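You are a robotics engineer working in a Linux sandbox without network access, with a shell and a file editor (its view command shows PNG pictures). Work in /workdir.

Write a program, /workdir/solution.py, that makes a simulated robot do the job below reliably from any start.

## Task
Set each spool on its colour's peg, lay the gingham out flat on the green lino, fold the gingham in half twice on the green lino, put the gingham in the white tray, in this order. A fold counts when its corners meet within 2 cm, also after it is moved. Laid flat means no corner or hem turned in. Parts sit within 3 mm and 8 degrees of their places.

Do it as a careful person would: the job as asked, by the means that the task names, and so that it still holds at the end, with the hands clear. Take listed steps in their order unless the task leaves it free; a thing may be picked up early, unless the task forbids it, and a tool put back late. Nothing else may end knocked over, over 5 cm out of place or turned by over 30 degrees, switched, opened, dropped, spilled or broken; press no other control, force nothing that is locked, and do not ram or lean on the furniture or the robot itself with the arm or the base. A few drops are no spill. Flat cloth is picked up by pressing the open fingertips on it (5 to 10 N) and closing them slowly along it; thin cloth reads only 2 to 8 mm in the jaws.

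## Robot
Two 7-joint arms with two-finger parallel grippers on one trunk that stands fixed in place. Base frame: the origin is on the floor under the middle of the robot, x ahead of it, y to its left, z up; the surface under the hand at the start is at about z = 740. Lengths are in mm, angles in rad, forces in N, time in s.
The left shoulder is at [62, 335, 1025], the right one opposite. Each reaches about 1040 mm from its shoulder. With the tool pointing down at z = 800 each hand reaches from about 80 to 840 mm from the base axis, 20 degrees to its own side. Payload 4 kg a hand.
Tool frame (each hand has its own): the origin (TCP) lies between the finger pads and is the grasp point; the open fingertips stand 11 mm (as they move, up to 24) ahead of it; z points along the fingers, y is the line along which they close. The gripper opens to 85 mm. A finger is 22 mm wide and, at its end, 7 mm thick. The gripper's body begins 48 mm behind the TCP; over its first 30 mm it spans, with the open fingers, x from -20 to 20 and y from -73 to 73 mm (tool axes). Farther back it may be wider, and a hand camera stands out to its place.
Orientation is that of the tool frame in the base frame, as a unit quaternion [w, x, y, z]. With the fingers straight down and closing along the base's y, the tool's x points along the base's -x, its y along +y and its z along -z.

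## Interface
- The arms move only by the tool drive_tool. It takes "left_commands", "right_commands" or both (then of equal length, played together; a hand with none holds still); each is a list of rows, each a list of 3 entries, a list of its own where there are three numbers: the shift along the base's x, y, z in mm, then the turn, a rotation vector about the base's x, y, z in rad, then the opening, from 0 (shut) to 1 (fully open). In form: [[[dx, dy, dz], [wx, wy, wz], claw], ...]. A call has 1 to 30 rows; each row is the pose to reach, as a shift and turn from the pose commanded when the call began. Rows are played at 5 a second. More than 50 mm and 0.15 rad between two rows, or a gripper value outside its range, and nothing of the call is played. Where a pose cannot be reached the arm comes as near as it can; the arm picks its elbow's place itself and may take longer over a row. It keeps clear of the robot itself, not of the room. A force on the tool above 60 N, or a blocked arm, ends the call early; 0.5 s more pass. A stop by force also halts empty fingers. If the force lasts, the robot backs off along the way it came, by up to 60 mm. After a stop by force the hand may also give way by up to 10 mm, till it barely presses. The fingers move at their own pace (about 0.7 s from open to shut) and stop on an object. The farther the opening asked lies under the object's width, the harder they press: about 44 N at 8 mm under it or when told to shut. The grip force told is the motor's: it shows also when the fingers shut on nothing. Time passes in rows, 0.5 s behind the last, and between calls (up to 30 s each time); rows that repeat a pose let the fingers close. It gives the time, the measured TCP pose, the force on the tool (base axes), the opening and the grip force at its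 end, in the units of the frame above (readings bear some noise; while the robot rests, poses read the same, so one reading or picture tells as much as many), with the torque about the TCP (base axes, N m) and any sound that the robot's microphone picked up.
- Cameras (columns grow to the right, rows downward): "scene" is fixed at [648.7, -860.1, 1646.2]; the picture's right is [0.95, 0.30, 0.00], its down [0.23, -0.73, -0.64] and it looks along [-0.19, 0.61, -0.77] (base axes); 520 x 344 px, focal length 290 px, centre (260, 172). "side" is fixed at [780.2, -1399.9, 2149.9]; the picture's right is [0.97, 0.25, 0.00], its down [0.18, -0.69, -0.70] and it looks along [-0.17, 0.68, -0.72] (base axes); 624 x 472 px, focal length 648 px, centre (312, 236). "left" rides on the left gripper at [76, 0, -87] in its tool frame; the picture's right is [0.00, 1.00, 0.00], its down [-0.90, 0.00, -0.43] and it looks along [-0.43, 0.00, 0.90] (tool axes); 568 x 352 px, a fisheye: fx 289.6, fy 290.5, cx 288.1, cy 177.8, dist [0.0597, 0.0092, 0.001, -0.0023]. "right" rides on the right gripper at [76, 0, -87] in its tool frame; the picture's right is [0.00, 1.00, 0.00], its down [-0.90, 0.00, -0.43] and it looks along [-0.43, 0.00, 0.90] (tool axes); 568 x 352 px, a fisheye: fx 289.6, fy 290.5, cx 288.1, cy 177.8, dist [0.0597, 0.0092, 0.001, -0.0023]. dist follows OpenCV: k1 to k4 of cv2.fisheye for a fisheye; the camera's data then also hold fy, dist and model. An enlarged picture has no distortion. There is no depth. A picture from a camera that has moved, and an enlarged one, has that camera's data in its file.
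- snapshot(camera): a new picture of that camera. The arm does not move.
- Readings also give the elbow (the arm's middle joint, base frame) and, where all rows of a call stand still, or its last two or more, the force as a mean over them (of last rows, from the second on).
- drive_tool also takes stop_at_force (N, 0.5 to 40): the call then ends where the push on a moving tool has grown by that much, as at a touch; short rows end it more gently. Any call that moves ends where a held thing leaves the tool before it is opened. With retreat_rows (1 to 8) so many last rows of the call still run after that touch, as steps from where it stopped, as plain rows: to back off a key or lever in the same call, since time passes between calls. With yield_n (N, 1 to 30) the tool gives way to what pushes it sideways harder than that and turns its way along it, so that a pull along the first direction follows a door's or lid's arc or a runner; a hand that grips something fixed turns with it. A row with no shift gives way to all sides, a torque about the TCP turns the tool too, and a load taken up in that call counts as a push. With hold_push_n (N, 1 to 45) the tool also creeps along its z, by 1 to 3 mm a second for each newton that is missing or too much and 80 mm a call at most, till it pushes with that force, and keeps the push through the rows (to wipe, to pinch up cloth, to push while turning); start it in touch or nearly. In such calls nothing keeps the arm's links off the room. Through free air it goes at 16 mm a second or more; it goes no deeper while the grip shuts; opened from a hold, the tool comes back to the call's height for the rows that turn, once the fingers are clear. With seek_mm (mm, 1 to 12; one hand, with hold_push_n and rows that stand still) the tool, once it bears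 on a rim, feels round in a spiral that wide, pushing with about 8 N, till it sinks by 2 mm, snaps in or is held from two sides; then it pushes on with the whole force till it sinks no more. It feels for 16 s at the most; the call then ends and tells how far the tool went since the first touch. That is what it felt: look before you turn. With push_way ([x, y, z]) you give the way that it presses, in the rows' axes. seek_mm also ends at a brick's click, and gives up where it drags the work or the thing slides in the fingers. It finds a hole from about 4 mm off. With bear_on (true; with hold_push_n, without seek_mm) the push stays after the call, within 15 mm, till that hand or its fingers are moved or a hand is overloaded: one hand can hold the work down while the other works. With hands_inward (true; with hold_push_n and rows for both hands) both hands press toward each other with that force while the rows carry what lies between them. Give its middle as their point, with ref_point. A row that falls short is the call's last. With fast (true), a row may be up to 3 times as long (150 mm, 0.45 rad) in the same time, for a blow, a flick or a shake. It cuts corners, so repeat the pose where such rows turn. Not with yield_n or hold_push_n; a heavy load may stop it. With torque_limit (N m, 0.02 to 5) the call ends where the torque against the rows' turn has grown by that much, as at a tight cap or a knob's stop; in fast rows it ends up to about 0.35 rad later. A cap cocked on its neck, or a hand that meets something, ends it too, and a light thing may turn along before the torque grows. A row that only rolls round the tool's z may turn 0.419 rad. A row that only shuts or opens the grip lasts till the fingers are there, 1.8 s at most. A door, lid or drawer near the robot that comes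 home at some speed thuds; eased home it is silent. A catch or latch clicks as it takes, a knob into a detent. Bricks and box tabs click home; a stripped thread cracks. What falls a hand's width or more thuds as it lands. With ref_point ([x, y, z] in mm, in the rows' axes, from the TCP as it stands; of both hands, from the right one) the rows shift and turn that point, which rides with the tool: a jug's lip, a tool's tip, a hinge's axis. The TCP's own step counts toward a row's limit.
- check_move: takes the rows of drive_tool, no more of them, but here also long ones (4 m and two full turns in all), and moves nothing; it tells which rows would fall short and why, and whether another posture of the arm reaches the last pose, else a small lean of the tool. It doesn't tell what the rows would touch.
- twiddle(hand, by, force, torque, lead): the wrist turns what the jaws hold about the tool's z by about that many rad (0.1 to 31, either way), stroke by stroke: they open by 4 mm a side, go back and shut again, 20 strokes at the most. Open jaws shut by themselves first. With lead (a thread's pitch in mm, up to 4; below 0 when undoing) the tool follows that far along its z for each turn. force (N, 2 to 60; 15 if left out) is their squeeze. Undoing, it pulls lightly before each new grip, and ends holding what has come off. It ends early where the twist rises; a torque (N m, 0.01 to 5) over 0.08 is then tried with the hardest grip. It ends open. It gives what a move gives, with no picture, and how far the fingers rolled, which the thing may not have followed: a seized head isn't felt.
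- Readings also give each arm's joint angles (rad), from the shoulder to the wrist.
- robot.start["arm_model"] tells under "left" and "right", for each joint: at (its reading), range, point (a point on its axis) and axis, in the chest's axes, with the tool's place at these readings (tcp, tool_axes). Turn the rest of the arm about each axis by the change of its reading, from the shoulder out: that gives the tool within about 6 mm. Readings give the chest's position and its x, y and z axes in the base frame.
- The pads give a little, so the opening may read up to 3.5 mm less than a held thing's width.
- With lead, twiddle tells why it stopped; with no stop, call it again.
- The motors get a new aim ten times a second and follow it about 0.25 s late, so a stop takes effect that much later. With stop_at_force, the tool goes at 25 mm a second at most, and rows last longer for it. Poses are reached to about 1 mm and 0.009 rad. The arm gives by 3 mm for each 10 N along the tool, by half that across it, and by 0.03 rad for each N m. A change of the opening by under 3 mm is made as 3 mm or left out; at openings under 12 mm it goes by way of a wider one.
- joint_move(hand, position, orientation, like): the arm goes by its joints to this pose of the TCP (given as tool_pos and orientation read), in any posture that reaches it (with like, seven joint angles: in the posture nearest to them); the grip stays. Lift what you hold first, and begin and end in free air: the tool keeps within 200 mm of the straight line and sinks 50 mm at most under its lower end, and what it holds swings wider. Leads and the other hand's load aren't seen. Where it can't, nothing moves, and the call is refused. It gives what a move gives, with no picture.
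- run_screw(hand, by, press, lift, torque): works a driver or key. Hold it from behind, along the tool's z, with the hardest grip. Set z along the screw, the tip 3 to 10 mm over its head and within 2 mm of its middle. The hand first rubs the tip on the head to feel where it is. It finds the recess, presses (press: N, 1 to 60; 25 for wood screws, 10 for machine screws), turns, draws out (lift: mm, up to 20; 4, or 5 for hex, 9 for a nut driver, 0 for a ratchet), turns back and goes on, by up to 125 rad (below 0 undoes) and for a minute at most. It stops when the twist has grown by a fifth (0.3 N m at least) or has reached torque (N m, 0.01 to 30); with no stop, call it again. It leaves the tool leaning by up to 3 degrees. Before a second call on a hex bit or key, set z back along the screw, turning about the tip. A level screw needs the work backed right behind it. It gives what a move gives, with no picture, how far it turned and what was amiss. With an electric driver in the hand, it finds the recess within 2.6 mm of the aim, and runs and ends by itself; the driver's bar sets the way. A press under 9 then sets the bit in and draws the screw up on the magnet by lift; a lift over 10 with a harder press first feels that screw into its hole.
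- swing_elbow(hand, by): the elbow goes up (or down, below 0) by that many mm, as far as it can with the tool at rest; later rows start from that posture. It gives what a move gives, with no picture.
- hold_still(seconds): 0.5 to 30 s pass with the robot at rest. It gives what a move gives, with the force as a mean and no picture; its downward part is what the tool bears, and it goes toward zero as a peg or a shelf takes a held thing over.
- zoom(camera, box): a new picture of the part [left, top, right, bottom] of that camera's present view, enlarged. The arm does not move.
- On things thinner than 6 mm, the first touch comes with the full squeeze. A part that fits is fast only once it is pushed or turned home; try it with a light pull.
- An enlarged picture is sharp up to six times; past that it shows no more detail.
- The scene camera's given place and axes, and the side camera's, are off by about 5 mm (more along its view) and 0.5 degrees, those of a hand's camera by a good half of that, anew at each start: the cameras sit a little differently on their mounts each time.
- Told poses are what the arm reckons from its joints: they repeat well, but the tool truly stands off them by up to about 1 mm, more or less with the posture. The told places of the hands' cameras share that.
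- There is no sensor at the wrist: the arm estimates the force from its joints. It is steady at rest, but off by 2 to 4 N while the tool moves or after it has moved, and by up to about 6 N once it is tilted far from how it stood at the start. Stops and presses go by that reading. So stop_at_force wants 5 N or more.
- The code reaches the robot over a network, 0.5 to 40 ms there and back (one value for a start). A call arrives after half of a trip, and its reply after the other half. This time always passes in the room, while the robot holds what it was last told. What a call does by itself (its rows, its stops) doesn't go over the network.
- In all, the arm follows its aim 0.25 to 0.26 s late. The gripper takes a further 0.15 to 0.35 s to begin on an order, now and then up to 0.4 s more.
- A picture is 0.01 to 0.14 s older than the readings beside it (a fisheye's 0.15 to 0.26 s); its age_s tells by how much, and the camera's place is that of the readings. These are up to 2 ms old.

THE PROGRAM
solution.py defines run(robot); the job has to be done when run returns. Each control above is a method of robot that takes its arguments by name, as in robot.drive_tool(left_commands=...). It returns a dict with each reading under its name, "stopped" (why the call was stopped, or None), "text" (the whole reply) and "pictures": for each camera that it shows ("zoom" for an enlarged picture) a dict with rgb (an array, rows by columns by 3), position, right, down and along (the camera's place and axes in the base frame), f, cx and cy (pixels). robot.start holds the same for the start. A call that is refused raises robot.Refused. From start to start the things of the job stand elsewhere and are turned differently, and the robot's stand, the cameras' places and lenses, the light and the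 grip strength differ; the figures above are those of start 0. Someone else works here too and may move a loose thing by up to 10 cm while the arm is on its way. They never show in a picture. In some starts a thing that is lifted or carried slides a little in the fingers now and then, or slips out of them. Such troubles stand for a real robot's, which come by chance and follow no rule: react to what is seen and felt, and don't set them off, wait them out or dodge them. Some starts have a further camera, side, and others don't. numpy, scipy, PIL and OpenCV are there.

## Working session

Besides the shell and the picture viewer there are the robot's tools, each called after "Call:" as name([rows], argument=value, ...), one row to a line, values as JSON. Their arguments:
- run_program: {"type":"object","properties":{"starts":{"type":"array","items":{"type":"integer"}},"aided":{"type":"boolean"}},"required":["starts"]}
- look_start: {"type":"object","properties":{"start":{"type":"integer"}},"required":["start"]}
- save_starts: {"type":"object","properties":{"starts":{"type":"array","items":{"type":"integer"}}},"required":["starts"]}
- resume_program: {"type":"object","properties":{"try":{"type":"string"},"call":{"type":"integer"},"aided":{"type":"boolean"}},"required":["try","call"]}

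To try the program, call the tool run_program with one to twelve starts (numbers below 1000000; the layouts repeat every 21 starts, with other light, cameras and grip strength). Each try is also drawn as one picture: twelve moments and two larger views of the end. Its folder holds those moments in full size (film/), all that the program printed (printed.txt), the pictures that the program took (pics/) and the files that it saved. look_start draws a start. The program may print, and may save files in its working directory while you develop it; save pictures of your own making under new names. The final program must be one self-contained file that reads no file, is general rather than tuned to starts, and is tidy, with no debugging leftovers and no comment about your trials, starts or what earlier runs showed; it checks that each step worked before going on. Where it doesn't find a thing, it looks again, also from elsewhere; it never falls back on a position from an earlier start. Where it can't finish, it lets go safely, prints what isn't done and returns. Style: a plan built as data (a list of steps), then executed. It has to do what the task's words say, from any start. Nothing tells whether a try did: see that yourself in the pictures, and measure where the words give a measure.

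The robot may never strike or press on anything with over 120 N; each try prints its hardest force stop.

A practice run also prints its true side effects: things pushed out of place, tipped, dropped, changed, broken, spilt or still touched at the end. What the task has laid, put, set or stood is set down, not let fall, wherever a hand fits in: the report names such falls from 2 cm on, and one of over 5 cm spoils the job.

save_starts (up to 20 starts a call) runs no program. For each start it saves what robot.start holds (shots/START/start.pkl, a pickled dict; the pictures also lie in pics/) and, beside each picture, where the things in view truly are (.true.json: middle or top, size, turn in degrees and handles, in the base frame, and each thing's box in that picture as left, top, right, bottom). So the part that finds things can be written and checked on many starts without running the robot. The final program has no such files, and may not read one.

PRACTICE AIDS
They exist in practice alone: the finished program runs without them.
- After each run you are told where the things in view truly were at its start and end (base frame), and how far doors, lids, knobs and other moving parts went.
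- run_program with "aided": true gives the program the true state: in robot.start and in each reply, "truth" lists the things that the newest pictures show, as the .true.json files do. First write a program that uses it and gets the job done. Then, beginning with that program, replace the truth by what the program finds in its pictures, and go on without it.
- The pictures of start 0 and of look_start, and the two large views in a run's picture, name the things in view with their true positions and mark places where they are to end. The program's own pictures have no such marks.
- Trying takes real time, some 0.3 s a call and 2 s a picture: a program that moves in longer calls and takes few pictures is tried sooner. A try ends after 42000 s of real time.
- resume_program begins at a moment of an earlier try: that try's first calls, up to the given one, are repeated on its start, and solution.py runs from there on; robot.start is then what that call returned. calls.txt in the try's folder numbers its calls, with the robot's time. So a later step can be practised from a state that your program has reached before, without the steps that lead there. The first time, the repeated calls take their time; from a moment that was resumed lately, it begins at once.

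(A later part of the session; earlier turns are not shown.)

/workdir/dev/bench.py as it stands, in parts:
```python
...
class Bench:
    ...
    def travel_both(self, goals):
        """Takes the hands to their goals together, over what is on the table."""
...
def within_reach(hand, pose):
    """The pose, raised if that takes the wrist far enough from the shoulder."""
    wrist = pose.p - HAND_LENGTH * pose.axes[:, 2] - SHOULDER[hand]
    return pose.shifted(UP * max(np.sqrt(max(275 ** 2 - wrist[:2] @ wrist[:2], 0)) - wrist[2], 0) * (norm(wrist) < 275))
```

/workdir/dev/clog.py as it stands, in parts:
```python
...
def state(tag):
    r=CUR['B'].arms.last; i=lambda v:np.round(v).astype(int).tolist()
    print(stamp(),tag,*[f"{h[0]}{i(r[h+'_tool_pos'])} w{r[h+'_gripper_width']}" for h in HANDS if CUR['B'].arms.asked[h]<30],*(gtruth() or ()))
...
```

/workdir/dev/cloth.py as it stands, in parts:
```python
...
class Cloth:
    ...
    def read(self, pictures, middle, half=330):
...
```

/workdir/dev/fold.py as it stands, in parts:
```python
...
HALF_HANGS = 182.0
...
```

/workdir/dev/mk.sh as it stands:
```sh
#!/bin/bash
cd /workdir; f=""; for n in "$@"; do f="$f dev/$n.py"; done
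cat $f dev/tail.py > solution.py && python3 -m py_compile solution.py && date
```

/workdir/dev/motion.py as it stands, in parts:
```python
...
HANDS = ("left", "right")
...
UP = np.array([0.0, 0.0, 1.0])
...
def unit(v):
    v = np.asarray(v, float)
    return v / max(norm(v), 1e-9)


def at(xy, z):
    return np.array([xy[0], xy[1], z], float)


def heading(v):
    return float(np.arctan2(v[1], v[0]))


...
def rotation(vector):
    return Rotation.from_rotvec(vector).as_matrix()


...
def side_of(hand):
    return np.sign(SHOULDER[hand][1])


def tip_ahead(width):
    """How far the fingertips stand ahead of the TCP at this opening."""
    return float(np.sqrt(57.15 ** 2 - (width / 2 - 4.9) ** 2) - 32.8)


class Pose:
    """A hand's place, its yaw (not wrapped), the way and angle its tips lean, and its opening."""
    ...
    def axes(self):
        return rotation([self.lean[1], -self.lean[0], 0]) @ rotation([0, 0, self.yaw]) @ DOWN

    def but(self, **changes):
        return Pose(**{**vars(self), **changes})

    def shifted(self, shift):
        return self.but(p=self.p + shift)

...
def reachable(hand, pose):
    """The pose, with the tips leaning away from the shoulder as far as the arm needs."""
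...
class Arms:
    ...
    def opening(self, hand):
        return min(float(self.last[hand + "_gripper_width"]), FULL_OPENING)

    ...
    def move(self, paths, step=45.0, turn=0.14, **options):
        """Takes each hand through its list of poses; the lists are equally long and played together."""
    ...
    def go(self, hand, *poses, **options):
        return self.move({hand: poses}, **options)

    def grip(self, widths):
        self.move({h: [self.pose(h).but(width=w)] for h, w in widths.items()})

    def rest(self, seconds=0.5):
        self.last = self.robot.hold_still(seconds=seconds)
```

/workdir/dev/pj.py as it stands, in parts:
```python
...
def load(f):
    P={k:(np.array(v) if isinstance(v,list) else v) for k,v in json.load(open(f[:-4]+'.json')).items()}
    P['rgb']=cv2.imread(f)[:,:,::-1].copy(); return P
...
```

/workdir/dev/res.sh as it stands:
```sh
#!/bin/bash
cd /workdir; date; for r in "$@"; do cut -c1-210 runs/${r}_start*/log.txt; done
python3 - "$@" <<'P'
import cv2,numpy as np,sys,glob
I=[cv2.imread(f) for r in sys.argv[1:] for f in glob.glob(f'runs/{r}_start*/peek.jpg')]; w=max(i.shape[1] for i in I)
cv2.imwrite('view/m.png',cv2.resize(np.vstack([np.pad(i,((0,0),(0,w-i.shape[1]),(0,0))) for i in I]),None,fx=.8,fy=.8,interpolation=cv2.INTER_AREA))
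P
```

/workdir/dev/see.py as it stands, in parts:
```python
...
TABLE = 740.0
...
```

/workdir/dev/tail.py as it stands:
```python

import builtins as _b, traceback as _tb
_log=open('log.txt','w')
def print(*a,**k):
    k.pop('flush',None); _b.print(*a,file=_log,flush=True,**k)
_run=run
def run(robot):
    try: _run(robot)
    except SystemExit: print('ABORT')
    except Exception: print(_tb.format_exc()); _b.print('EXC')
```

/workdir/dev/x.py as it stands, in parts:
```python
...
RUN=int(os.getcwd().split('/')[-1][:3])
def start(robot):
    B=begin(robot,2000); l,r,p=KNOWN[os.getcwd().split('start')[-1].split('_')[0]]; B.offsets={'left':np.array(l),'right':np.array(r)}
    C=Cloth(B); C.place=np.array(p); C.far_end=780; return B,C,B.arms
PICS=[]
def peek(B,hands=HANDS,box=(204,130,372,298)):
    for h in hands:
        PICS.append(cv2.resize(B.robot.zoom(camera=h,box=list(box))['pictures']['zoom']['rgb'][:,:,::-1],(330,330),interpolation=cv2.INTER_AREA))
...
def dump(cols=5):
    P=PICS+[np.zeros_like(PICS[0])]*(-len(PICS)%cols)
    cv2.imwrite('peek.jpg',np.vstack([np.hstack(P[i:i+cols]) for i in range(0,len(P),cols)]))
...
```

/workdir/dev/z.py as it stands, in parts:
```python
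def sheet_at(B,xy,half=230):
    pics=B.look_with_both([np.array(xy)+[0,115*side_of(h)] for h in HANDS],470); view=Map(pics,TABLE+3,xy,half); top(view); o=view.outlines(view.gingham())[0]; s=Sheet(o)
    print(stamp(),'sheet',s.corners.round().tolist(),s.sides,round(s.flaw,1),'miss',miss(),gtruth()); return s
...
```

View /workdir/view/m.png

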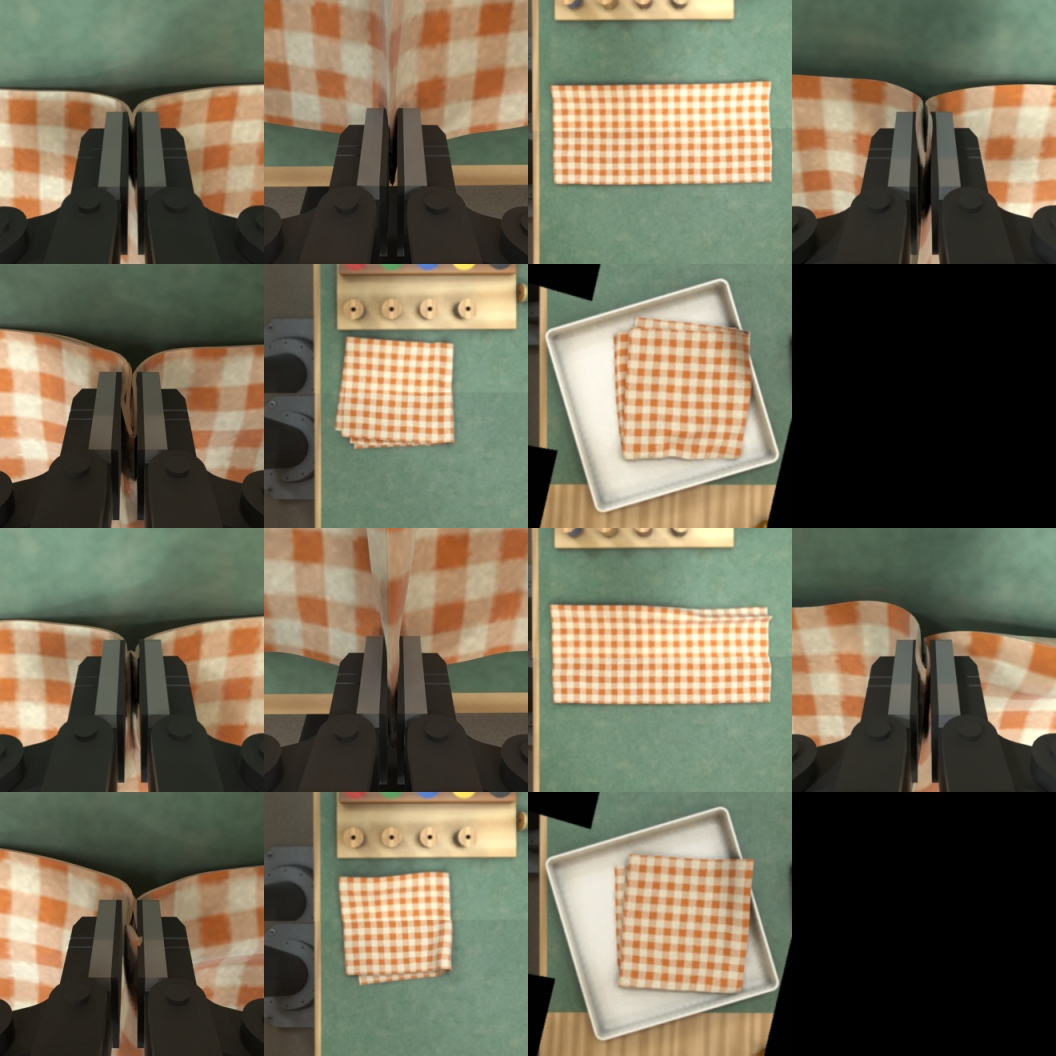

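```bash
cd /workdir && sed -n '128,136p' runs/060_start8/calls.txt | cut -c1-150
cat dev/see.py
```

```text
128 272.1 s drive_tool
129 275.8 s drive_tool
130 276.8 s hold_still
131 276.9 s zoom
132 277.9 s hold_still
133 277.9 s zoom
134 285.0 s drive_tool
135 286.3 s drive_tool
136 291.8 s drive_tool


# ---------------------------------------------------------------- pictures

TABLE = 740.0
CAMERA_TILT = 0.445
CAMERA_AXES = np.array([[0, 1, 0], [-0.9025, 0, -0.4306], [-0.4306, 0, 0.9025]])
ABOVE_FINGERS, WIDE, FINGERTIPS = (168, 0, 408, 240), (112, 0, 464, 352), (144, 64, 432, 352)


def lookup(image, pixels):
    """The image's values at these (column, row) places."""
    pixels = np.asarray(pixels, np.float32)
    grid = pixels.reshape(-1, pixels.shape[-2], 2)
    values = cv2.remap(image, grid, None, cv2.INTER_LINEAR, borderMode=cv2.BORDER_REPLICATE)
    return values.reshape(pixels.shape[:-1] + image.shape[2:])


def blur(image, sigma):
    return cv2.GaussianBlur(image.astype(np.float32), (0, 0), sigma)


def circle(count):
    angles = np.arange(count) * 2 * np.pi / count
    return np.stack([np.cos(angles), np.sin(angles)], -1)


def lattice(*ranges):
    return np.stack(np.meshgrid(*ranges, indexing="ij"), -1).reshape(-1, len(ranges))


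class Picture:
    """An enlarged picture of a hand's camera, which truly sits off its told place by offset."""

    def __init__(self, shot, offset=(0, 0, 0)):
        self.rgb = np.asarray(shot["rgb"], np.float32)
        self.axes = np.array([shot["right"], shot["down"], shot["along"]])
        self.eye = np.array(shot["position"]) + np.array(offset) @ self.axes
        self.f, self.centre = shot["f"], np.array([shot["cx"], shot["cy"]])

    def sample(self, points):
        """The colours at these points, and whether each shows in the picture clear of the fingers."""
        seen_from = (points - self.eye) @ self.axes.T
        slopes = seen_from[..., :2] / np.maximum(seen_from[..., 2:], 1)
        pixels = slopes * self.f + self.centre
        inside = np.all((pixels > 1) & (pixels < len(self.rgb) - 2), -1)
        clear = (slopes[..., 1] < 0.11) | ((abs(slopes[..., 0]) < 0.27) & (slopes[..., 1] < 0.55))
        return lookup(self.rgb, pixels), inside & clear

    def onto(self, point, z):
        """Where the line of sight through this point crosses the height z."""
        ray = point - self.eye
        return (self.eye + ray * (z - self.eye[2]) / ray[2])[:2]


def camera_offset(picture):
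    """How far a hand's camera sits off its told place (its own axes), from the outline of the open pads."""
    half, tip, face = 11.3, 9.7, 42.6
    edge = [((x, face, tip), (0, 0, 1)) for x in np.linspace(-7, 7, 8)]
    edge += [((-half, face, z), (-1, 0, 0)) for z in np.linspace(tip - 24, tip - 4, 8)]
    edge += [((half, face + y, tip), (0.3, 0, 0.3)) for y in np.linspace(0.5, 2.5, 6)]
    points, outward = np.concatenate([edge, np.array(edge) * [1, -1, 1]]).transpose(1, 0, 2)
    light = np.log(blur(picture.rgb[..., 1], 1.5) + 10)

    def light_at(places, offsets):
        seen = ((places - CAMERA_AT) @ CAMERA_AXES.T)[None] - offsets[:, None]
        return lookup(light, seen[..., :2] / seen[..., 2:] * picture.f + picture.centre)

    best = np.zeros(3)
    for span, count, step in ((9, 29, 2.5), (1.5, 13, 1.2), (0.5, 11, 1.0)):
        offsets = best + lattice(*[np.linspace(-span, span, count)] * 3)
        contrast = light_at(points + step * outward, offsets) - light_at(points - step * outward, offsets)
        best = offsets[np.clip(contrast, -0.2, 0.6).mean(1).argmax()]
    return best


class Map:
    """Pictures laid onto a level plane; each place shows the picture that was taken nearest to it."""

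    def __init__(self, pictures, z, middle, half, grain=1.0):
        self.z, self.grain, self.origin = z, grain, np.array(middle[:2], float) - half
        xs, ys = (self.origin[i] + np.arange(0, 2 * np.broadcast_to(half, 2)[i], grain) for i in (0, 1))
        self.xy = np.stack(np.meshgrid(xs, ys), -1)
        points = np.dstack([self.xy, np.full(self.xy.shape[:2], z)])
        self.rgb, best = np.zeros(points.shape, np.float32), np.full(points.shape[:2], np.inf)
        for picture in pictures:
            rgb, seen = picture.sample(points)
            far = np.linalg.norm(points - picture.eye, axis=-1)
            better = seen & (far < best)
            self.rgb[better], best[better] = rgb[better], far[better]
        self.seen = np.isfinite(best)
        self.rgb = blur(self.rgb, 0.7) + 1
        self.hue, self.saturation, self.light = cv2.split(cv2.cvtColor(self.rgb, cv2.COLOR_RGB2HSV))
        greenish = self.seen & self.hued(75, 190, 0.08) & (self.saturation < 0.55) & (self.light > 40)
        self.lino_rgb = np.median(self.rgb[greenish], 0) if greenish.mean() > 0.01 else np.array([110, 145, 120])
        tint = np.log(self.rgb / self.lino_rgb)
        self.warmth, self.shade = tint[..., 0] - tint[..., 1], np.exp(tint[..., 1])
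        self.lino = self.seen & self.hued(65, 195, 0.05) & (self.warmth < 0.11) & (self.shade > 0.3)

    def hued(self, low, high, saturation):
        return ((self.hue - low) % 360 < (high - low) % 360) & (self.saturation > saturation)

    def colour(self, name):
        """Where the map shows this colour of thread or disc."""
        return self.seen & {
            "red": self.hued(335, 14, 0.35),
            "green": self.hued(95, 165, 0.3) & (self.warmth < -0.17),
            "blue": self.hued(200, 250, 0.35),
            "yellow": self.hued(39, 72, 0.4),
            "black": (self.saturation < 0.25) & (self.shade < 0.72) & (self.warmth > 0.08),
        }[name]

    def at(self, image, xy):
        xy = np.asarray(xy, float)
        return lookup(image.astype(np.float32), (np.atleast_2d(xy) - self.origin) / self.grain).reshape(
            xy.shape[:-1] + image.shape[2:])

    def distance(self, mask):
        """How far each place is from the mask."""
        return np.minimum(cv2.distanceTransform((~mask).astype(np.uint8), cv2.DIST_L2, 5), 1e4) * self.grain

    def grown(self, mask, by):
        return self.distance(mask) <= by if by > 0 else self.distance(~mask) > -by

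    def box(self, middle, way, half_length, half_width):
        offset = self.xy - middle
        return (abs(offset @ way) <= half_length) & (abs(offset @ across(way)) <= half_width)

    def spot(self, middle, radius):
        return np.linalg.norm(self.xy - middle, axis=-1) <= radius

    def outlines(self, mask):
        """The outline of each patch in the mask, the largest first."""
        found, _ = cv2.findContours(mask.astype(np.uint8), cv2.RETR_EXTERNAL, cv2.CHAIN_APPROX_NONE)
        return [self.origin + c[:, 0] * self.grain for c in sorted(found, key=cv2.contourArea, reverse=True)]

    def filled(self, outline):
        mask = np.zeros(self.seen.shape, np.uint8)
        cv2.fillPoly(mask, [np.round((outline - self.origin) / self.grain).astype(np.int32)], 1)
        return mask > 0

    def gingham(self):
        """Where the map shows cloth with orange and pale checks."""
        warm = self.seen & (self.warmth > 0.11) & (self.shade > 0.35)
        orange = warm & self.hued(8, 36, 0.2) & (self.saturation > blur(self.saturation, 9 / self.grain) + 0.12)
        pale = warm & (self.shade > 0.9) & (self.saturation < blur(self.saturation, 9 / self.grain) - 0.08)
        checked = np.minimum(blur(orange, 12 / self.grain), blur(pale, 12 / self.grain)) > 0.07
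        core = self.grown(self.grown(checked & warm, -14), 14)
        return np.any([self.filled(outline) for outline in self.outlines(warm & self.grown(core, 14))] + [core], 0)


def area(outline):
    return cv2.contourArea(outline.astype(np.float32))


def hull(outline):
    return cv2.convexHull(outline.astype(np.float32))[:, 0].astype(float)


def centroid(outline):
    moments = cv2.moments(outline.astype(np.float32))
    return np.array([moments["m10"], moments["m01"]]) / max(moments["m00"], 1e-6)


# ---------------------------------------------------------------- finding pegs and spools

COLOURS = ("red", "green", "blue", "yellow", "black")
THREAD_TINTS = {"red": (0.85, -0.2), "green": (-0.42, -0.5), "blue": (-0.28, 0.42), "yellow": (0.27, -0.95),
                "black": (0.03, -0.12)}
SPOOL_RADIUS, SPOOL_LENGTH, THREAD_RADIUS, THREAD_LENGTH = 15.0, 42.0, 13.0, 35.0
BOARD_TOP, STAND_TOP, PEG_TOP, PEG_PITCH, DISC_RADIUS = TABLE + 8, TABLE + 26, TABLE + 56, 60.0, 21.3


def find_disc(picture, near):
    """The middle of the disc that lies about there, whatever its colour; None if there is none."""
    view = Map([picture], STAND_TOP, near, 50, 0.5)
    lab = cv2.cvtColor(view.rgb / 256, cv2.COLOR_RGB2Lab) * np.float32([0.4, 1, 1])
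    best = np.array(near, float)
    for span, step, gap in ((20, 1.0, 1.8), (1.2, 0.2, 0.8)):
        middles = best + lattice(*[np.arange(-span, span + 0.1, step)] * 2)
        inner, outer = (view.at(lab, middles[:, None] + (DISC_RADIUS + r) * circle(48)) for r in (-gap, gap))
        edge = np.linalg.norm(inner - outer, axis=-1)
        index = np.minimum(edge, 12 if step == 1 else 40).mean(1).argmax()
        best = middles[index]
    return best if np.median(edge[index]) > 4 else None


def find_discs(view):
    """The coloured discs that lie bare, each as its colour and middle."""
    discs = []
    for name in COLOURS[:-1]:
        for outline in view.outlines(view.grown(view.colour(name), 1.5))[:6]:
            middle, radius = cv2.minEnclosingCircle(outline.astype(np.float32))
            if abs(radius - DISC_RADIUS - 1) < 4.5 and area(hull(outline)) > 0.72 * np.pi * radius ** 2:
                discs.append((name, np.array(middle)))
    return discs


def find_pegs(view, holes=()):
    """The row of pegs from near to far, each as its disc's colour (None under a spool) and place; or None."""
    marks, black = [(None, hole) for hole in holes] + find_discs(view), view.colour("black")
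    best, least = None, 0.25
    for (_, a), (_, b) in itertools.permutations(marks, 2):
        if abs(norm(b - a) - PEG_PITCH) > 5 or b[0] < a[0]:
            continue
        for first in range(len(COLOURS) - 1):
            slots = a + np.outer(np.arange(len(COLOURS)) - first, PEG_PITCH * unit(b - a))
            hits = [next((mark for mark in marks if norm(mark[1] - slot) < 10), None) for slot in slots]
            seen = [i for i, hit in enumerate(hits) if hit]
            if len(seen) < len(COLOURS) - 1:
                continue
            pitch, start = np.polyfit(seen, [hits[i][1] for i in seen], 1)
            row = [(hit[0] if hit else "black", start + i * pitch) for i, hit in enumerate(hits)]
            fit = min([1.0] + [view.at(black, p + 17 * circle(24)).mean() - view.at(black, p + 26 * circle(24)).mean()
                               for name, p in row if name == "black"])
            if fit > least:
                best, least = row, fit
    return best


class Spool:
    """A standing spool's top, or a lying spool's middle and axis."""

    def __init__(self, xy, axis=None):
        self.xy, self.axis = np.array(xy, float), axis

    def footprint(self, view, margin=0.0):
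        if self.axis is None:
            return view.spot(self.xy, SPOOL_RADIUS + margin)
        return view.box(self.xy, self.axis, SPOOL_LENGTH / 2 + margin, SPOOL_RADIUS + margin)


def find_holes(view):
    """Dark holes with bright wood all round them."""
    light = blur(view.rgb[..., 0], 1.0 / view.grain)
    ring = [view.xy + 9 * way for way in circle(12)]
    dimmest = np.min([view.at(light, xy) for xy in ring], 0)
    wooden = np.all([view.at(view.seen & (view.warmth > 0.08), xy) > 0.5 for xy in ring], 0)
    holes = []
    for outline in view.outlines(wooden & (light < 0.62 * dimmest) & (dimmest > 0.75 * view.lino_rgb[0])):
        middle = outline.mean(0)
        depth = np.clip(0.75 * view.at(dimmest, middle) - light, 0, None) * view.spot(middle, 6.5)
        spread = np.linalg.eigvalsh(np.cov(view.xy[depth > 0].T)) if (depth > 0).sum() > 8 else [0, 1]
        if 18 < (depth > 0).sum() * view.grain ** 2 < 95 and spread[0] > 0.4 * spread[1]:
            holes.append((view.xy * depth[..., None]).sum((0, 1)) / depth.sum())
    return holes


def find_lying(view):
    """Spools on their sides: a block of thread between two wooden flanges."""
    along, wide = THREAD_LENGTH / 2, THREAD_RADIUS
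    body = lattice(np.linspace(2 - along, along - 2, 7), np.linspace(2 - wide, wide - 2, 5))
    flanges = lattice([-along - 2, along + 2], np.linspace(-wide + 2, wide - 2, 7))
    sides = lattice(np.linspace(4 - along, along - 4, 7), [-wide - 2.5, wide + 2.5])
    trials = lattice(np.arange(-5, 5.1), np.arange(-5, 5.1), np.radians(np.arange(0, 180, 3)))
    cos, sin = np.cos(trials[:, 2:]), np.sin(trials[:, 2:])
    spools = []
    for name in COLOURS:
        thread = view.colour(name)
        wood = (view.warmth > 0.13) & (view.shade > 0.6) & ~thread & view.seen
        thread_blur, wood_blur = blur(thread, 1 / view.grain), blur(wood, 1 / view.grain)
        for outline in view.outlines(view.grown(view.grown(thread, -3), 3)):
            if not 400 < area(outline) < 1350:
                continue

            def shares(image, points):
                turned = np.stack([cos * points[:, 0] - sin * points[:, 1], sin * points[:, 0] + cos * points[:, 1]], -1)
                return view.at(image, centroid(outline) + trials[:, None, :2] + turned)

            inside = shares(thread_blur, body).mean(1)
            ends = shares(wood_blur, flanges).reshape(len(trials), 2, -1).mean(2)
            beside = shares(thread_blur + 0.3 * wood_blur, sides).mean(1)
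            best = (2 * inside + ends.mean(1) - beside).argmax()
            if inside[best] > 0.6 and ends[best].min() > 0.45:
                spools.append(Spool(centroid(outline) + trials[best, :2], toward(trials[best, 2])))
    return spools


def thread_colour(picture, foot):
    """The colour of the thread on a spool that stands with its foot there."""
    facing = heading(picture.eye - foot)
    points = [foot + at(THREAD_RADIUS * toward(facing + turn), rise)
              for turn, rise in lattice(np.linspace(-0.5, 0.5, 7), np.linspace(9, 27, 9))]
    red, green, blue = np.log(np.median(picture.sample(np.array(points))[0], 0) + 1)
    print("thread", round(red - green, 2), round(blue - green, 2))
    return min(THREAD_TINTS, key=lambda name: norm(np.array([red - green, blue - green]) - THREAD_TINTS[name]))
```

```bash
cd /workdir && cat > dev/e32.py <<'E'
DOWNWARD=[0,0,-1]
def tipped(xy,yaw,inward,lean,width,height=7.0):
    z=at(np.sin(lean)*inward,-np.cos(lean)); e=at(np.cos(lean)*inward,np.sin(lean))
    return Pose(at(xy,TABLE+height)-tip_ahead(width)*z+11*e,yaw,lean*inward,width)
def press(A,hands,push): A.move({h:[A.pose(h).shifted(-4*UP)]*4 for h in hands},hold_push_n=push,push_way=DOWNWARD)
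def lay2(C,end,way,drag,turn=0.0):
    A=C.arms; P={h:A.pose(h) for h in HANDS}; tips={h:P[h].p+20*P[h].axes[:,2] for h in HANDS}; mid=(tips['left']+tips['right'])[:2]/2
    def stage(xy,z,ang):
        R=rotation([0,0,ang]); out={}
        for h in HANDS:
            off=R@at(P[h].p[:2]-mid,0); out[h]=reachable(h,within_reach(h,P[h].but(p=at(xy,TABLE+z)+off,yaw=P[h].yaw+ang,lean=R[:2,:2]@P[h].lean)))
        return out
    top_=HALF_HANGS+40; start=end-drag*way; move=C.move_abreast
    move([stage(mid,z,0) for z in (120,top_)],step=30); peek(C.bench)
    move([stage(mid+t*(start-mid),top_,t*turn) for t in np.linspace(0,1,7)[1:]],step=35); A.rest(1.0); state('hang')
    move([stage(end-back*way,z,turn) for back,z in ((drag,HALF_HANGS+10),(min(drag-125,200),HALF_HANGS-23),(30,52),(0,32))],step=25)
    A.grip({h:34 for h in HANDS}); A.move({h:[A.pose(h).shifted(at(10*way,r)) for r in (25,60)] for h in HANDS},step=20); state('free')
def run(robot):
    B,C,A=start(robot); A.rest(); Y={'left':np.pi,'right':0}; LEAN,W=0.45,44
    s=sheet_at(B,(520,-20))
    m=(s.corners+np.roll(s.corners,-1,0))/2; ends=dict(zip(HANDS,np.roll(m,-np.argmax(m[:,1]),0)[::2])); line=unit(ends['left']-ends['right']); turn=heading(line)
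    pose=lambda h,inside,z=7:tipped(ends[h]-side_of(h)*line*inside,turn+Y[h],-side_of(h)*line,LEAN,W,z)
    B.travel_both({'left':pose('left',5,60),'right':pose('right',14,10)})
    press(A,['right'],3); A.move({'right':[A.pose('right').shifted(at(16*line,0))]},step=6,hold_push_n=3,push_way=DOWNWARD); peek(B,['right'])
    A.go('right',A.pose('right').shifted(12*UP),pose('right',9,20),pose('right',9,8),step=15); A.rest(); peek(B,['right']); state('peeled')
    A.move({'left':[pose('left',5,20),pose('left',5,9)]})
    press(A,HANDS,6); peek(B)
    A.move({h:[A.pose(h).but(width=0)] for h in HANDS},hold_push_n=6,push_way=DOWNWARD)
    A.move({h:[A.pose(h).shifted(20*UP)] for h in HANDS}); state('pinched'); peek(B)
    lay2(C,np.array([535,20.]),np.array([1.,0]),305,np.pi/2-turn)
    s=sheet_at(B,(470,20)); dump(5)
E
dev/mk.sh motion see seecloth bench cloth fold log clog x z e32
```

```text
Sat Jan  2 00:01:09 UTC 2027
```

Call:
resume_program(try="060_start8", call=132, aided=true)

```text
start 8: the program ran to its end; ended at 325 s after 34 calls; force stops 0; side effects: none; picture: runs/062_start8/film.png
truly, at the start (base frame, mm): red linen spool middle [493.0, 207.0, 769.0], turned -90.0 degrees; green linen spool middle [641.0, 231.0, 769.0], turned -14.0 degrees; blue linen spool middle [373.0, 207.0, 769.0], turned -90.0 degrees; yellow linen spool middle [433.0, 207.0, 769.0], turned -90.0 degrees; black linen spool middle [553.0, 207.0, 769.0], turned -90.0 degrees; gingham middle [778.0, 235.0, 759.0], its own corners [[781.0, 200.0, 742.0], [794.0, 108.0, 756.0], [798.0, 100.0, 763.0], [672.0, 289.0, 741.0]], 27% lying open; green lino top [590.0, -85.0, 740.0], turned -90.0 degrees; fabric tray top [476.0, -430.0, 744.0], turned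 -73.0 degrees; thread stand middle [493.0, 295.0, 772.0], turned -90.0 degrees; thread board middle [493.0, 255.0, 744.0], turned -90.0 degrees; white tray middle [476.0, -430.0, 755.0], turned -73.0 degrees; yellow painting t-shirt middle [766.0, -410.0, 775.0], its own corners (two of the hem, then the upper outer ends) [[847.0, -415.0, 742.0], [771.0, -433.0, 741.0], [750.0, -312.0, 741.0], [827.0, -483.0, 743.0]], the middle of its top edge [674.0, -357.0, 742.0], 17% lying open
truly, at the end (base frame, mm): red linen spool middle [493.0, 207.0, 769.0], turned -90.0 degrees; green linen spool middle [672.0, 236.0, 754.0], turned -90.0 degrees; blue linen spool middle [373.0, 207.0, 769.0], turned -90.0 degrees; yellow linen spool middle [433.0, 207.0, 769.0], turned -90.0 degrees; black linen spool middle [553.0, 207.0, 769.0], turned -90.0 degrees; gingham middle [441.0, 46.0, 748.0], its own corners [[306.0, 49.0, 756.0], [367.0, -62.0, 743.0], [374.0, -71.0, 741.0], [312.0, 48.0, 743.0]], 30% lying open; green lino top [590.0, -85.0, 740.0], turned -90.0 degrees; fabric tray top [476.0, -430.0, 744.0], turned -73.0 degrees; thread stand middle [493.0, 295.0, 772.0], turned -90.0 degrees; thread board middle [493.0, 255.0, 744.0], turned -90.0 degrees
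```

```bash
cd /workdir && dev/res.sh 062
```

```text
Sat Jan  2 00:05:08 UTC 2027
[6 t283] sheet [[334.0, -114.0], [717.0, -109.0], [709.0, 67.0], [331.0, 61.0]] [383.  176.3 378.8 175.6] 4.4 miss [5, 6, 372, 374, 376, 378] ([[334, -109, 741], [336, -113, 744], [712, -110, 742], [708, -106, 
[13 t294] peeled [[336, -109, 741], [338, -113, 744], [710, -110, 742], [707, -106, 741]] 0.49
[19 t304] pinched l[520, 58, 784] w4.8 r[524, -103, 784] w2.4 [[349, -107, 741], [354, -111, 745], [685, -118, 742], [691, -108, 741]] 0.46
[26 t310] hang l[231, 101, 962] w4.4 r[230, -61, 961] w2.4 [[224, 62, 702], [222, -66, 771], [238, -73, 773], [254, 43, 711]] 0.1
[29 t317] free [[306, 49, 756], [367, -62, 743], [374, -71, 741], [312, 48, 743]] 0.3
[34 t325] sheet [[284.0, -65.0], [550.0, -70.0], [555.0, 99.0], [329.0, 163.0]] [265.9 169.8 234.2 232.2] 82.7 miss [12, 14, 123, 127, 134, 139] ([[306, 49, 756], [367, -62, 743], [374, -71, 741], [312, 48, 743
```

View /workdir/view/m.png

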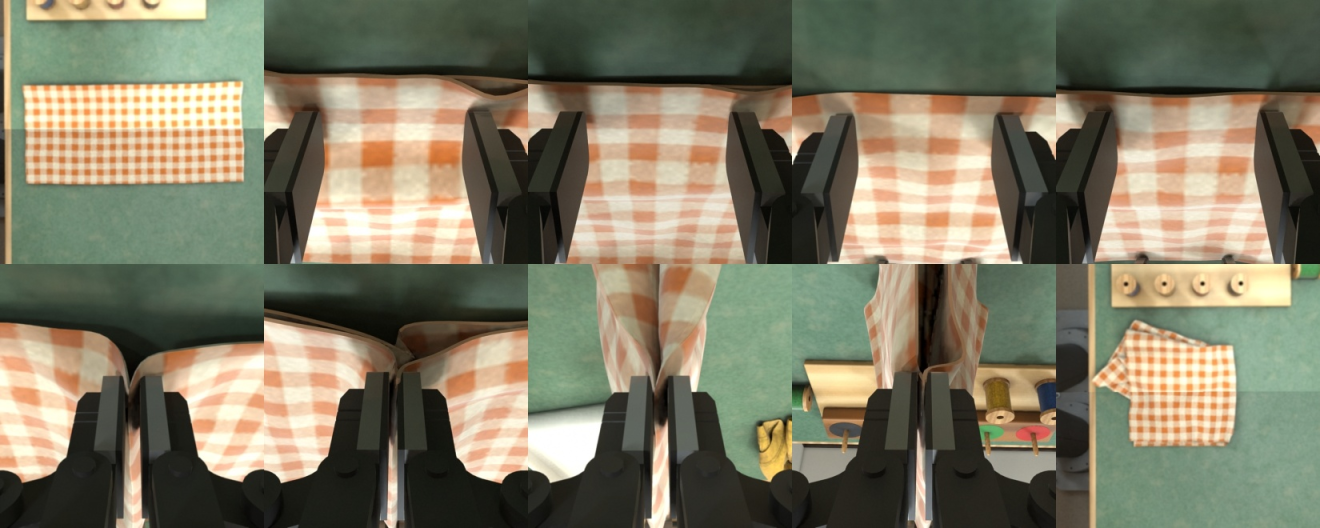

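```bash
cd /workdir
python3 - <<'E'
s=open('/workdir/dev/e32.py').read()
head=s[:s.index('def run(robot):')]
open('/workdir/dev/w.py','w').write(head+'''
def shut(A,hands,w=0):
    A.move({h:[A.pose(h).but(width=w)] for h in hands},hold_push_n=6,push_way=DOWNWARD)
''')
open('/workdir/dev/e33.py','w').write('''def run(robot):
    B,C,A=start(robot); A.rest(); Y={'left':np.pi,'right':0}
    c=np.array([[334.0, -114.0], [717.0, -109.0], [709.0, 67.0], [331.0, 61.0]])
    m=(c+np.roll(c,-1,0))/2; ends=dict(zip(HANDS,np.roll(m,-np.argmax(m[:,1]),0)[::2])); line=unit(ends['left']-ends['right']); turn=heading(line)
    ends['right'][0]=523
    pose=lambda h,inside,W,z=9,lean=0.45:tipped(ends[h]-side_of(h)*line*inside,turn+Y[h],-side_of(h)*line,lean,W,z)
    if RUN in (63,64):
        B.travel_both({'left':pose('left',5,44),'right':pose('right',7,44,35)})
        press(A,['left'],6); shut(A,['left'])
        if RUN==64: A.go('left',A.pose('left').shifted(40*UP),step=20)
        A.rest(); peek(B)
        A.go('right',pose('right',7,44,11)); press(A,['right'],6); peek(B,['right']); shut(A,['right'])
    else:
        B.travel_both({'left':pose('left',5,44),'right':pose('right',7,85)})
        press(A,HANDS,6); A.move({'left':[A.pose('left').but(width=0)],'right':[A.pose('right').but(width=46)]},hold_push_n=6,push_way=DOWNWARD); peek(B)
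        r=pose('right',7,46,9); A.go('right',r,r); peek(B,['right']); A.go('right',r.but(width=0))
    A.move({h:[A.pose(h).but(p=at(A.pose(h).p,TABLE+70))] for h in HANDS}); state('pinched'); peek(B)
    if min(A.opening(h) for h in HANDS)>3:
        lay2(C,np.array([535,20.]),np.array([1.,0]),305,np.pi/2-turn); del PICS[-2:]
        s=sheet_at(B,(470,20))
    dump(6)
''')
E
dev/mk.sh motion see seecloth bench cloth fold log clog x z w e33
```

```text
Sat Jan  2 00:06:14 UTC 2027
```

Call:
resume_program(try="060_start8", call=132, aided=true)

```text
start 8: the program ran to its end; ended at 299 s after 14 calls; force stops 0; side effects: cover fabric is still touched; picture: runs/063_start8/film.png
truly, at the start (base frame, mm): red linen spool middle [493.0, 207.0, 769.0], turned -90.0 degrees; green linen spool middle [641.0, 231.0, 769.0], turned -14.0 degrees; blue linen spool middle [373.0, 207.0, 769.0], turned -90.0 degrees; yellow linen spool middle [433.0, 207.0, 769.0], turned -90.0 degrees; black linen spool middle [553.0, 207.0, 769.0], turned -90.0 degrees; gingham middle [778.0, 235.0, 759.0], its own corners [[781.0, 200.0, 742.0], [794.0, 108.0, 756.0], [798.0, 100.0, 763.0], [672.0, 289.0, 741.0]], 27% lying open; green lino top [590.0, -85.0, 740.0], turned -90.0 degrees; fabric tray top [476.0, -430.0, 744.0], turned -73.0 degrees; thread stand middle [493.0, 295.0, 772.0], turned -90.0 degrees; thread board middle [493.0, 255.0, 744.0], turned -90.0 degrees; white tray middle [476.0, -430.0, 755.0], turned -73.0 degrees; yellow painting t-shirt middle [766.0, -410.0, 775.0], its own corners (two of the hem, then the upper outer ends) [[847.0, -415.0, 742.0], [771.0, -433.0, 741.0], [750.0, -312.0, 741.0], [827.0, -483.0, 743.0]],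 the middle of its top edge [674.0, -357.0, 742.0], 17% lying open
truly, at the end (base frame, mm): red linen spool middle [493.0, 207.0, 769.0], turned -90.0 degrees; green linen spool middle [672.0, 236.0, 754.0], turned -90.0 degrees; blue linen spool middle [373.0, 207.0, 769.0], turned -90.0 degrees; yellow linen spool middle [433.0, 207.0, 769.0], turned -90.0 degrees; black linen spool middle [553.0, 207.0, 769.0], turned -90.0 degrees; gingham middle [522.0, -30.0, 751.0], its own corners [[361.0, -113.0, 741.0], [374.0, -119.0, 745.0], [675.0, -120.0, 742.0], [681.0, -110.0, 741.0]], 44% lying open; green lino top [590.0, -85.0, 740.0], turned -90.0 degrees; fabric tray top [476.0, -430.0, 744.0], turned -73.0 degrees; thread board middle [493.0, 255.0, 744.0], turned -90.0 degrees; thread stand middle [493.0, 295.0, 772.0], turned -90.0 degrees; white tray middle [476.0, -430.0, 755.0], turned -73.0 degrees; yellow painting t-shirt middle [766.0, -410.0, 775.0], its own corners (two of the hem, then the upper outer ends) [[847.0, -415.0, 742.0], [771.0, -433.0, 741.0], [750.0, -312.0, 741.0], [827.0, -483.0, 743.0]], the middle of its top edge [674.0, -357.0, 742.0], 17% lying open
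```

Call:
resume_program(try="060_start8", call=132, aided=true)

```text
start 8: the program ran to its end; ended at 299 s after 15 calls; force stops 0; side effects: cover fabric is still touched; picture: runs/064_start8/film.png
truly, at the start (base frame, mm): red linen spool middle [493.0, 207.0, 769.0], turned -90.0 degrees; green linen spool middle [641.0, 231.0, 769.0], turned -14.0 degrees; blue linen spool middle [373.0, 207.0, 769.0], turned -90.0 degrees; yellow linen spool middle [433.0, 207.0, 769.0], turned -90.0 degrees; black linen spool middle [553.0, 207.0, 769.0], turned -90.0 degrees; gingham middle [778.0, 235.0, 759.0], its own corners [[781.0, 200.0, 742.0], [794.0, 108.0, 756.0], [798.0, 100.0, 763.0], [672.0, 289.0, 741.0]], 27% lying open; green lino top [590.0, -85.0, 740.0], turned -90.0 degrees; fabric tray top [476.0, -430.0, 744.0], turned -73.0 degrees; thread stand middle [493.0, 295.0, 772.0], turned -90.0 degrees; thread board middle [493.0, 255.0, 744.0], turned -90.0 degrees; white tray middle [476.0, -430.0, 755.0], turned -73.0 degrees; yellow painting t-shirt middle [766.0, -410.0, 775.0], its own corners (two of the hem, then the upper outer ends) [[847.0, -415.0, 742.0], [771.0, -433.0, 741.0], [750.0, -312.0, 741.0], [827.0, -483.0, 743.0]], the middle of its top edge [674.0, -357.0, 742.0], 17% lying open
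truly, at the end (base frame, mm): red linen spool middle [493.0, 207.0, 769.0], turned -90.0 degrees; green linen spool middle [672.0, 236.0, 754.0], turned -90.0 degrees; blue linen spool middle [373.0, 207.0, 769.0], turned -90.0 degrees; yellow linen spool middle [433.0, 207.0, 769.0], turned -90.0 degrees; black linen spool middle [553.0, 207.0, 769.0], turned -90.0 degrees; gingham middle [524.0, -27.0, 752.0], its own corners [[369.0, -110.0, 742.0], [371.0, -113.0, 744.0], [678.0, -112.0, 742.0], [677.0, -107.0, 741.0]], 41% lying open; green lino top [590.0, -85.0, 740.0], turned -90.0 degrees; fabric tray top [476.0, -430.0, 744.0], turned -73.0 degrees; thread board middle [493.0, 255.0, 744.0], turned -90.0 degrees; thread stand middle [493.0, 295.0, 772.0], turned -90.0 degrees; white tray middle [476.0, -430.0, 755.0], turned -73.0 degrees; yellow painting t-shirt middle [766.0, -410.0, 775.0], its own corners (two of the hem, then the upper outer ends) [[847.0, -415.0, 742.0], [771.0, -433.0, 741.0], [750.0, -312.0, 741.0], [827.0, -483.0, 743.0]], the middle of its top edge [674.0, -357.0, 742.0], 17% lying open
```

Call:
resume_program(try="060_start8", call=132, aided=true)

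```text
start 8: the program ran to its end; ended at 317 s after 25 calls; force stops 0; side effects: none; picture: runs/065_start8/film.png
truly, at the start (base frame, mm): red linen spool middle [493.0, 207.0, 769.0], turned -90.0 degrees; green linen spool middle [641.0, 231.0, 769.0], turned -14.0 degrees; blue linen spool middle [373.0, 207.0, 769.0], turned -90.0 degrees; yellow linen spool middle [433.0, 207.0, 769.0], turned -90.0 degrees; black linen spool middle [553.0, 207.0, 769.0], turned -90.0 degrees; gingham middle [778.0, 235.0, 759.0], its own corners [[781.0, 200.0, 742.0], [794.0, 108.0, 756.0], [798.0, 100.0, 763.0], [672.0, 289.0, 741.0]], 27% lying open; green lino top [590.0, -85.0, 740.0], turned -90.0 degrees; fabric tray top [476.0, -430.0, 744.0], turned -73.0 degrees; thread stand middle [493.0, 295.0, 772.0], turned -90.0 degrees; thread board middle [493.0, 255.0, 744.0], turned -90.0 degrees; white tray middle [476.0, -430.0, 755.0], turned -73.0 degrees; yellow painting t-shirt middle [766.0, -410.0, 775.0], its own corners (two of the hem, then the upper outer ends) [[847.0, -415.0, 742.0], [771.0, -433.0, 741.0], [750.0, -312.0, 741.0], [827.0, -483.0, 743.0]], the middle of its top edge [674.0, -357.0, 742.0], 17% lying open
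truly, at the end (base frame, mm): red linen spool middle [493.0, 207.0, 769.0], turned -90.0 degrees; green linen spool middle [672.0, 236.0, 754.0], turned -90.0 degrees; blue linen spool middle [373.0, 207.0, 769.0], turned -90.0 degrees; yellow linen spool middle [433.0, 207.0, 769.0], turned -90.0 degrees; black linen spool middle [553.0, 207.0, 769.0], turned -90.0 degrees; gingham middle [461.0, 15.0, 744.0], its own corners [[386.0, -85.0, 741.0], [395.0, -89.0, 744.0], [363.0, -58.0, 741.0], [360.0, -50.0, 748.0]], 27% lying open; green lino top [590.0, -85.0, 740.0], turned -90.0 degrees; fabric tray top [476.0, -430.0, 744.0], turned -73.0 degrees; thread stand middle [493.0, 295.0, 772.0], turned -90.0 degrees; thread board middle [493.0, 255.0, 744.0], turned -90.0 degrees
```

```bash
cd /workdir && dev/res.sh 063 064 065
```

```text
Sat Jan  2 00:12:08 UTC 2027
[12 t299] pinched l[521, 59, 806] w2.8 r[522, -104, 807] w4.0 [[361, -113, 741], [374, -119, 745], [675, -120, 742], [681, -110, 741]] 0.44
[13 t299] pinched l[520, 59, 810] w2.8 r[523, -104, 807] w4.4 [[369, -110, 742], [371, -113, 744], [678, -112, 742], [677, -107, 741]] 0.41
[7 t294]   NOT OK {'right': (array([ 523., -104.,  773.]), 1.6, array([-0. ,  0.5]), array([ 521., -104.,  769.]), 1.6, [0.271, 0.817, 0.122, 1.759, -0.89, 0.712, -0.998])} stopped in row 2 (right hand): the he
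[10 t296] pinched l[520, 58, 810] w3.6 r[522, -104, 810] w4.4 [[389, -129, 741], [395, -133, 745], [686, -107, 742], [684, -103, 741]] 0.41
[17 t302] hang l[231, 101, 962] w3.6 r[229, -61, 961] w4.4 [[213, -82, 784], [211, -80, 797], [261, -57, 760], [232, -51, 757]] 0.07
[20 t309] free [[386, -85, 741], [395, -89, 744], [363, -58, 741], [360, -50, 748]] 0.27
[25 t317] sheet [[361.0, -89.0], [557.0, -65.0], [557.0, 105.0], [367.0, 121.0]] [198.1 169.9 190.7 210.4] 26.1 miss [10, 11, 35, 44, 45, 53] ([[386, -85, 741], [395, -89, 744], [363, -58, 741], [360, -50, 748]
```

```bash
cd /workdir && cat runs/065_start8/log.txt | cut -c1-420 | head -3
```

```text
[7 t294]   NOT OK {'right': (array([ 523., -104.,  773.]), 1.6, array([-0. ,  0.5]), array([ 521., -104.,  769.]), 1.6, [0.271, 0.817, 0.122, 1.759, -0.89, 0.712, -0.998])} stopped in row 2 (right hand): the held thing left the tool; the commanded pose is now the measured one ['stopped in row 2 (right hand): the held thing left the tool; the commanded pose is now the measured one']
[10 t296] pinched l[520, 58, 810] w3.6 r[522, -104, 810] w4.4 [[389, -129, 741], [395, -133, 745], [686, -107, 742], [684, -103, 741]] 0.41
[17 t302] hang l[231, 101, 962] w3.6 r[229, -61, 961] w4.4 [[213, -82, 784], [211, -80, 797], [261, -57, 760], [232, -51, 757]] 0.07
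```

View /workdir/view/m.png

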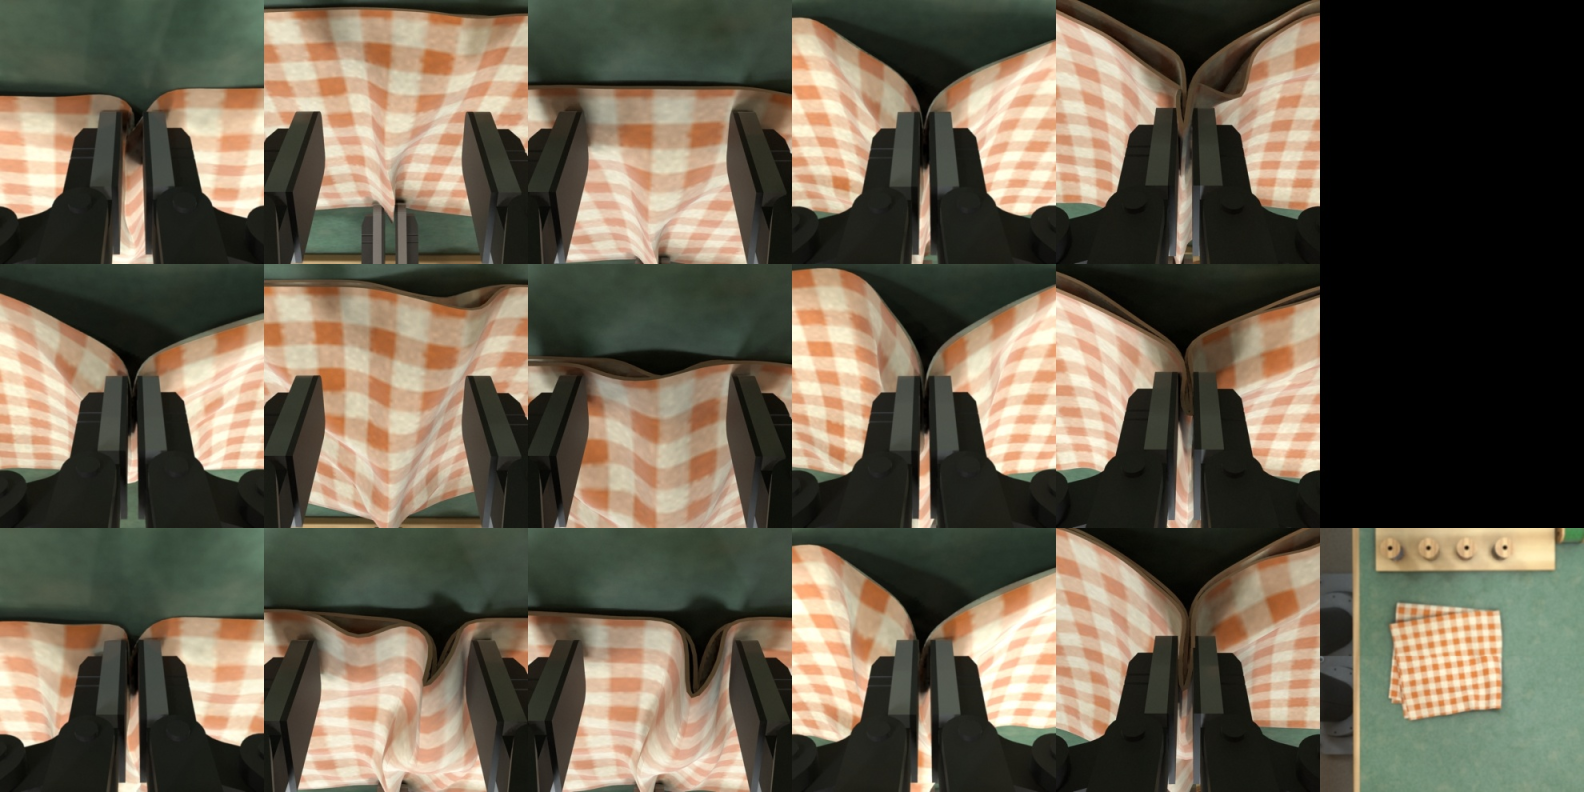

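```bash
cd /workdir
python3 - <<'E'
import json,glob,numpy as np
for s in range(21):
    T={}
    for f in glob.glob(f'shots/{s}/**/*.true.json',recursive=True):
        d=json.load(open(f))
        for t in (d if isinstance(d,list) else d.get('things',[])): T[t['name']]=t
    if s==0: print(T['white tray'],T['green lino'])
    p=lambda n:np.array((T[n].get('centre') or T[n].get('top'))[:2])
    L,tr,b=p('green lino'),p('white tray'),p('thread board'); a=np.radians((T['white tray'].get('turn',T['white tray'].get('yaw',0))+45)%90-45)
    R=np.array([[np.cos(a),-np.sin(a)],[np.sin(a),np.cos(a)]]); c=tr+np.array([[130,130],[-130,130]])@R.T
    e=np.linspace(c[0],c[1],100); rim=e[(e[:,0]>320)&(e[:,0]<700),1].max()
    print(s,'L',L,'tray',tr,round(np.degrees(a)),'rim',round(rim),'edge',b[1]-80,'gap',round(b[1]-80-rim),'corners',c.round().tolist())
E
```

```text
Traceback (most recent call last):
  File "<stdin>", line 7, in <module>
KeyError: 'white tray'
```

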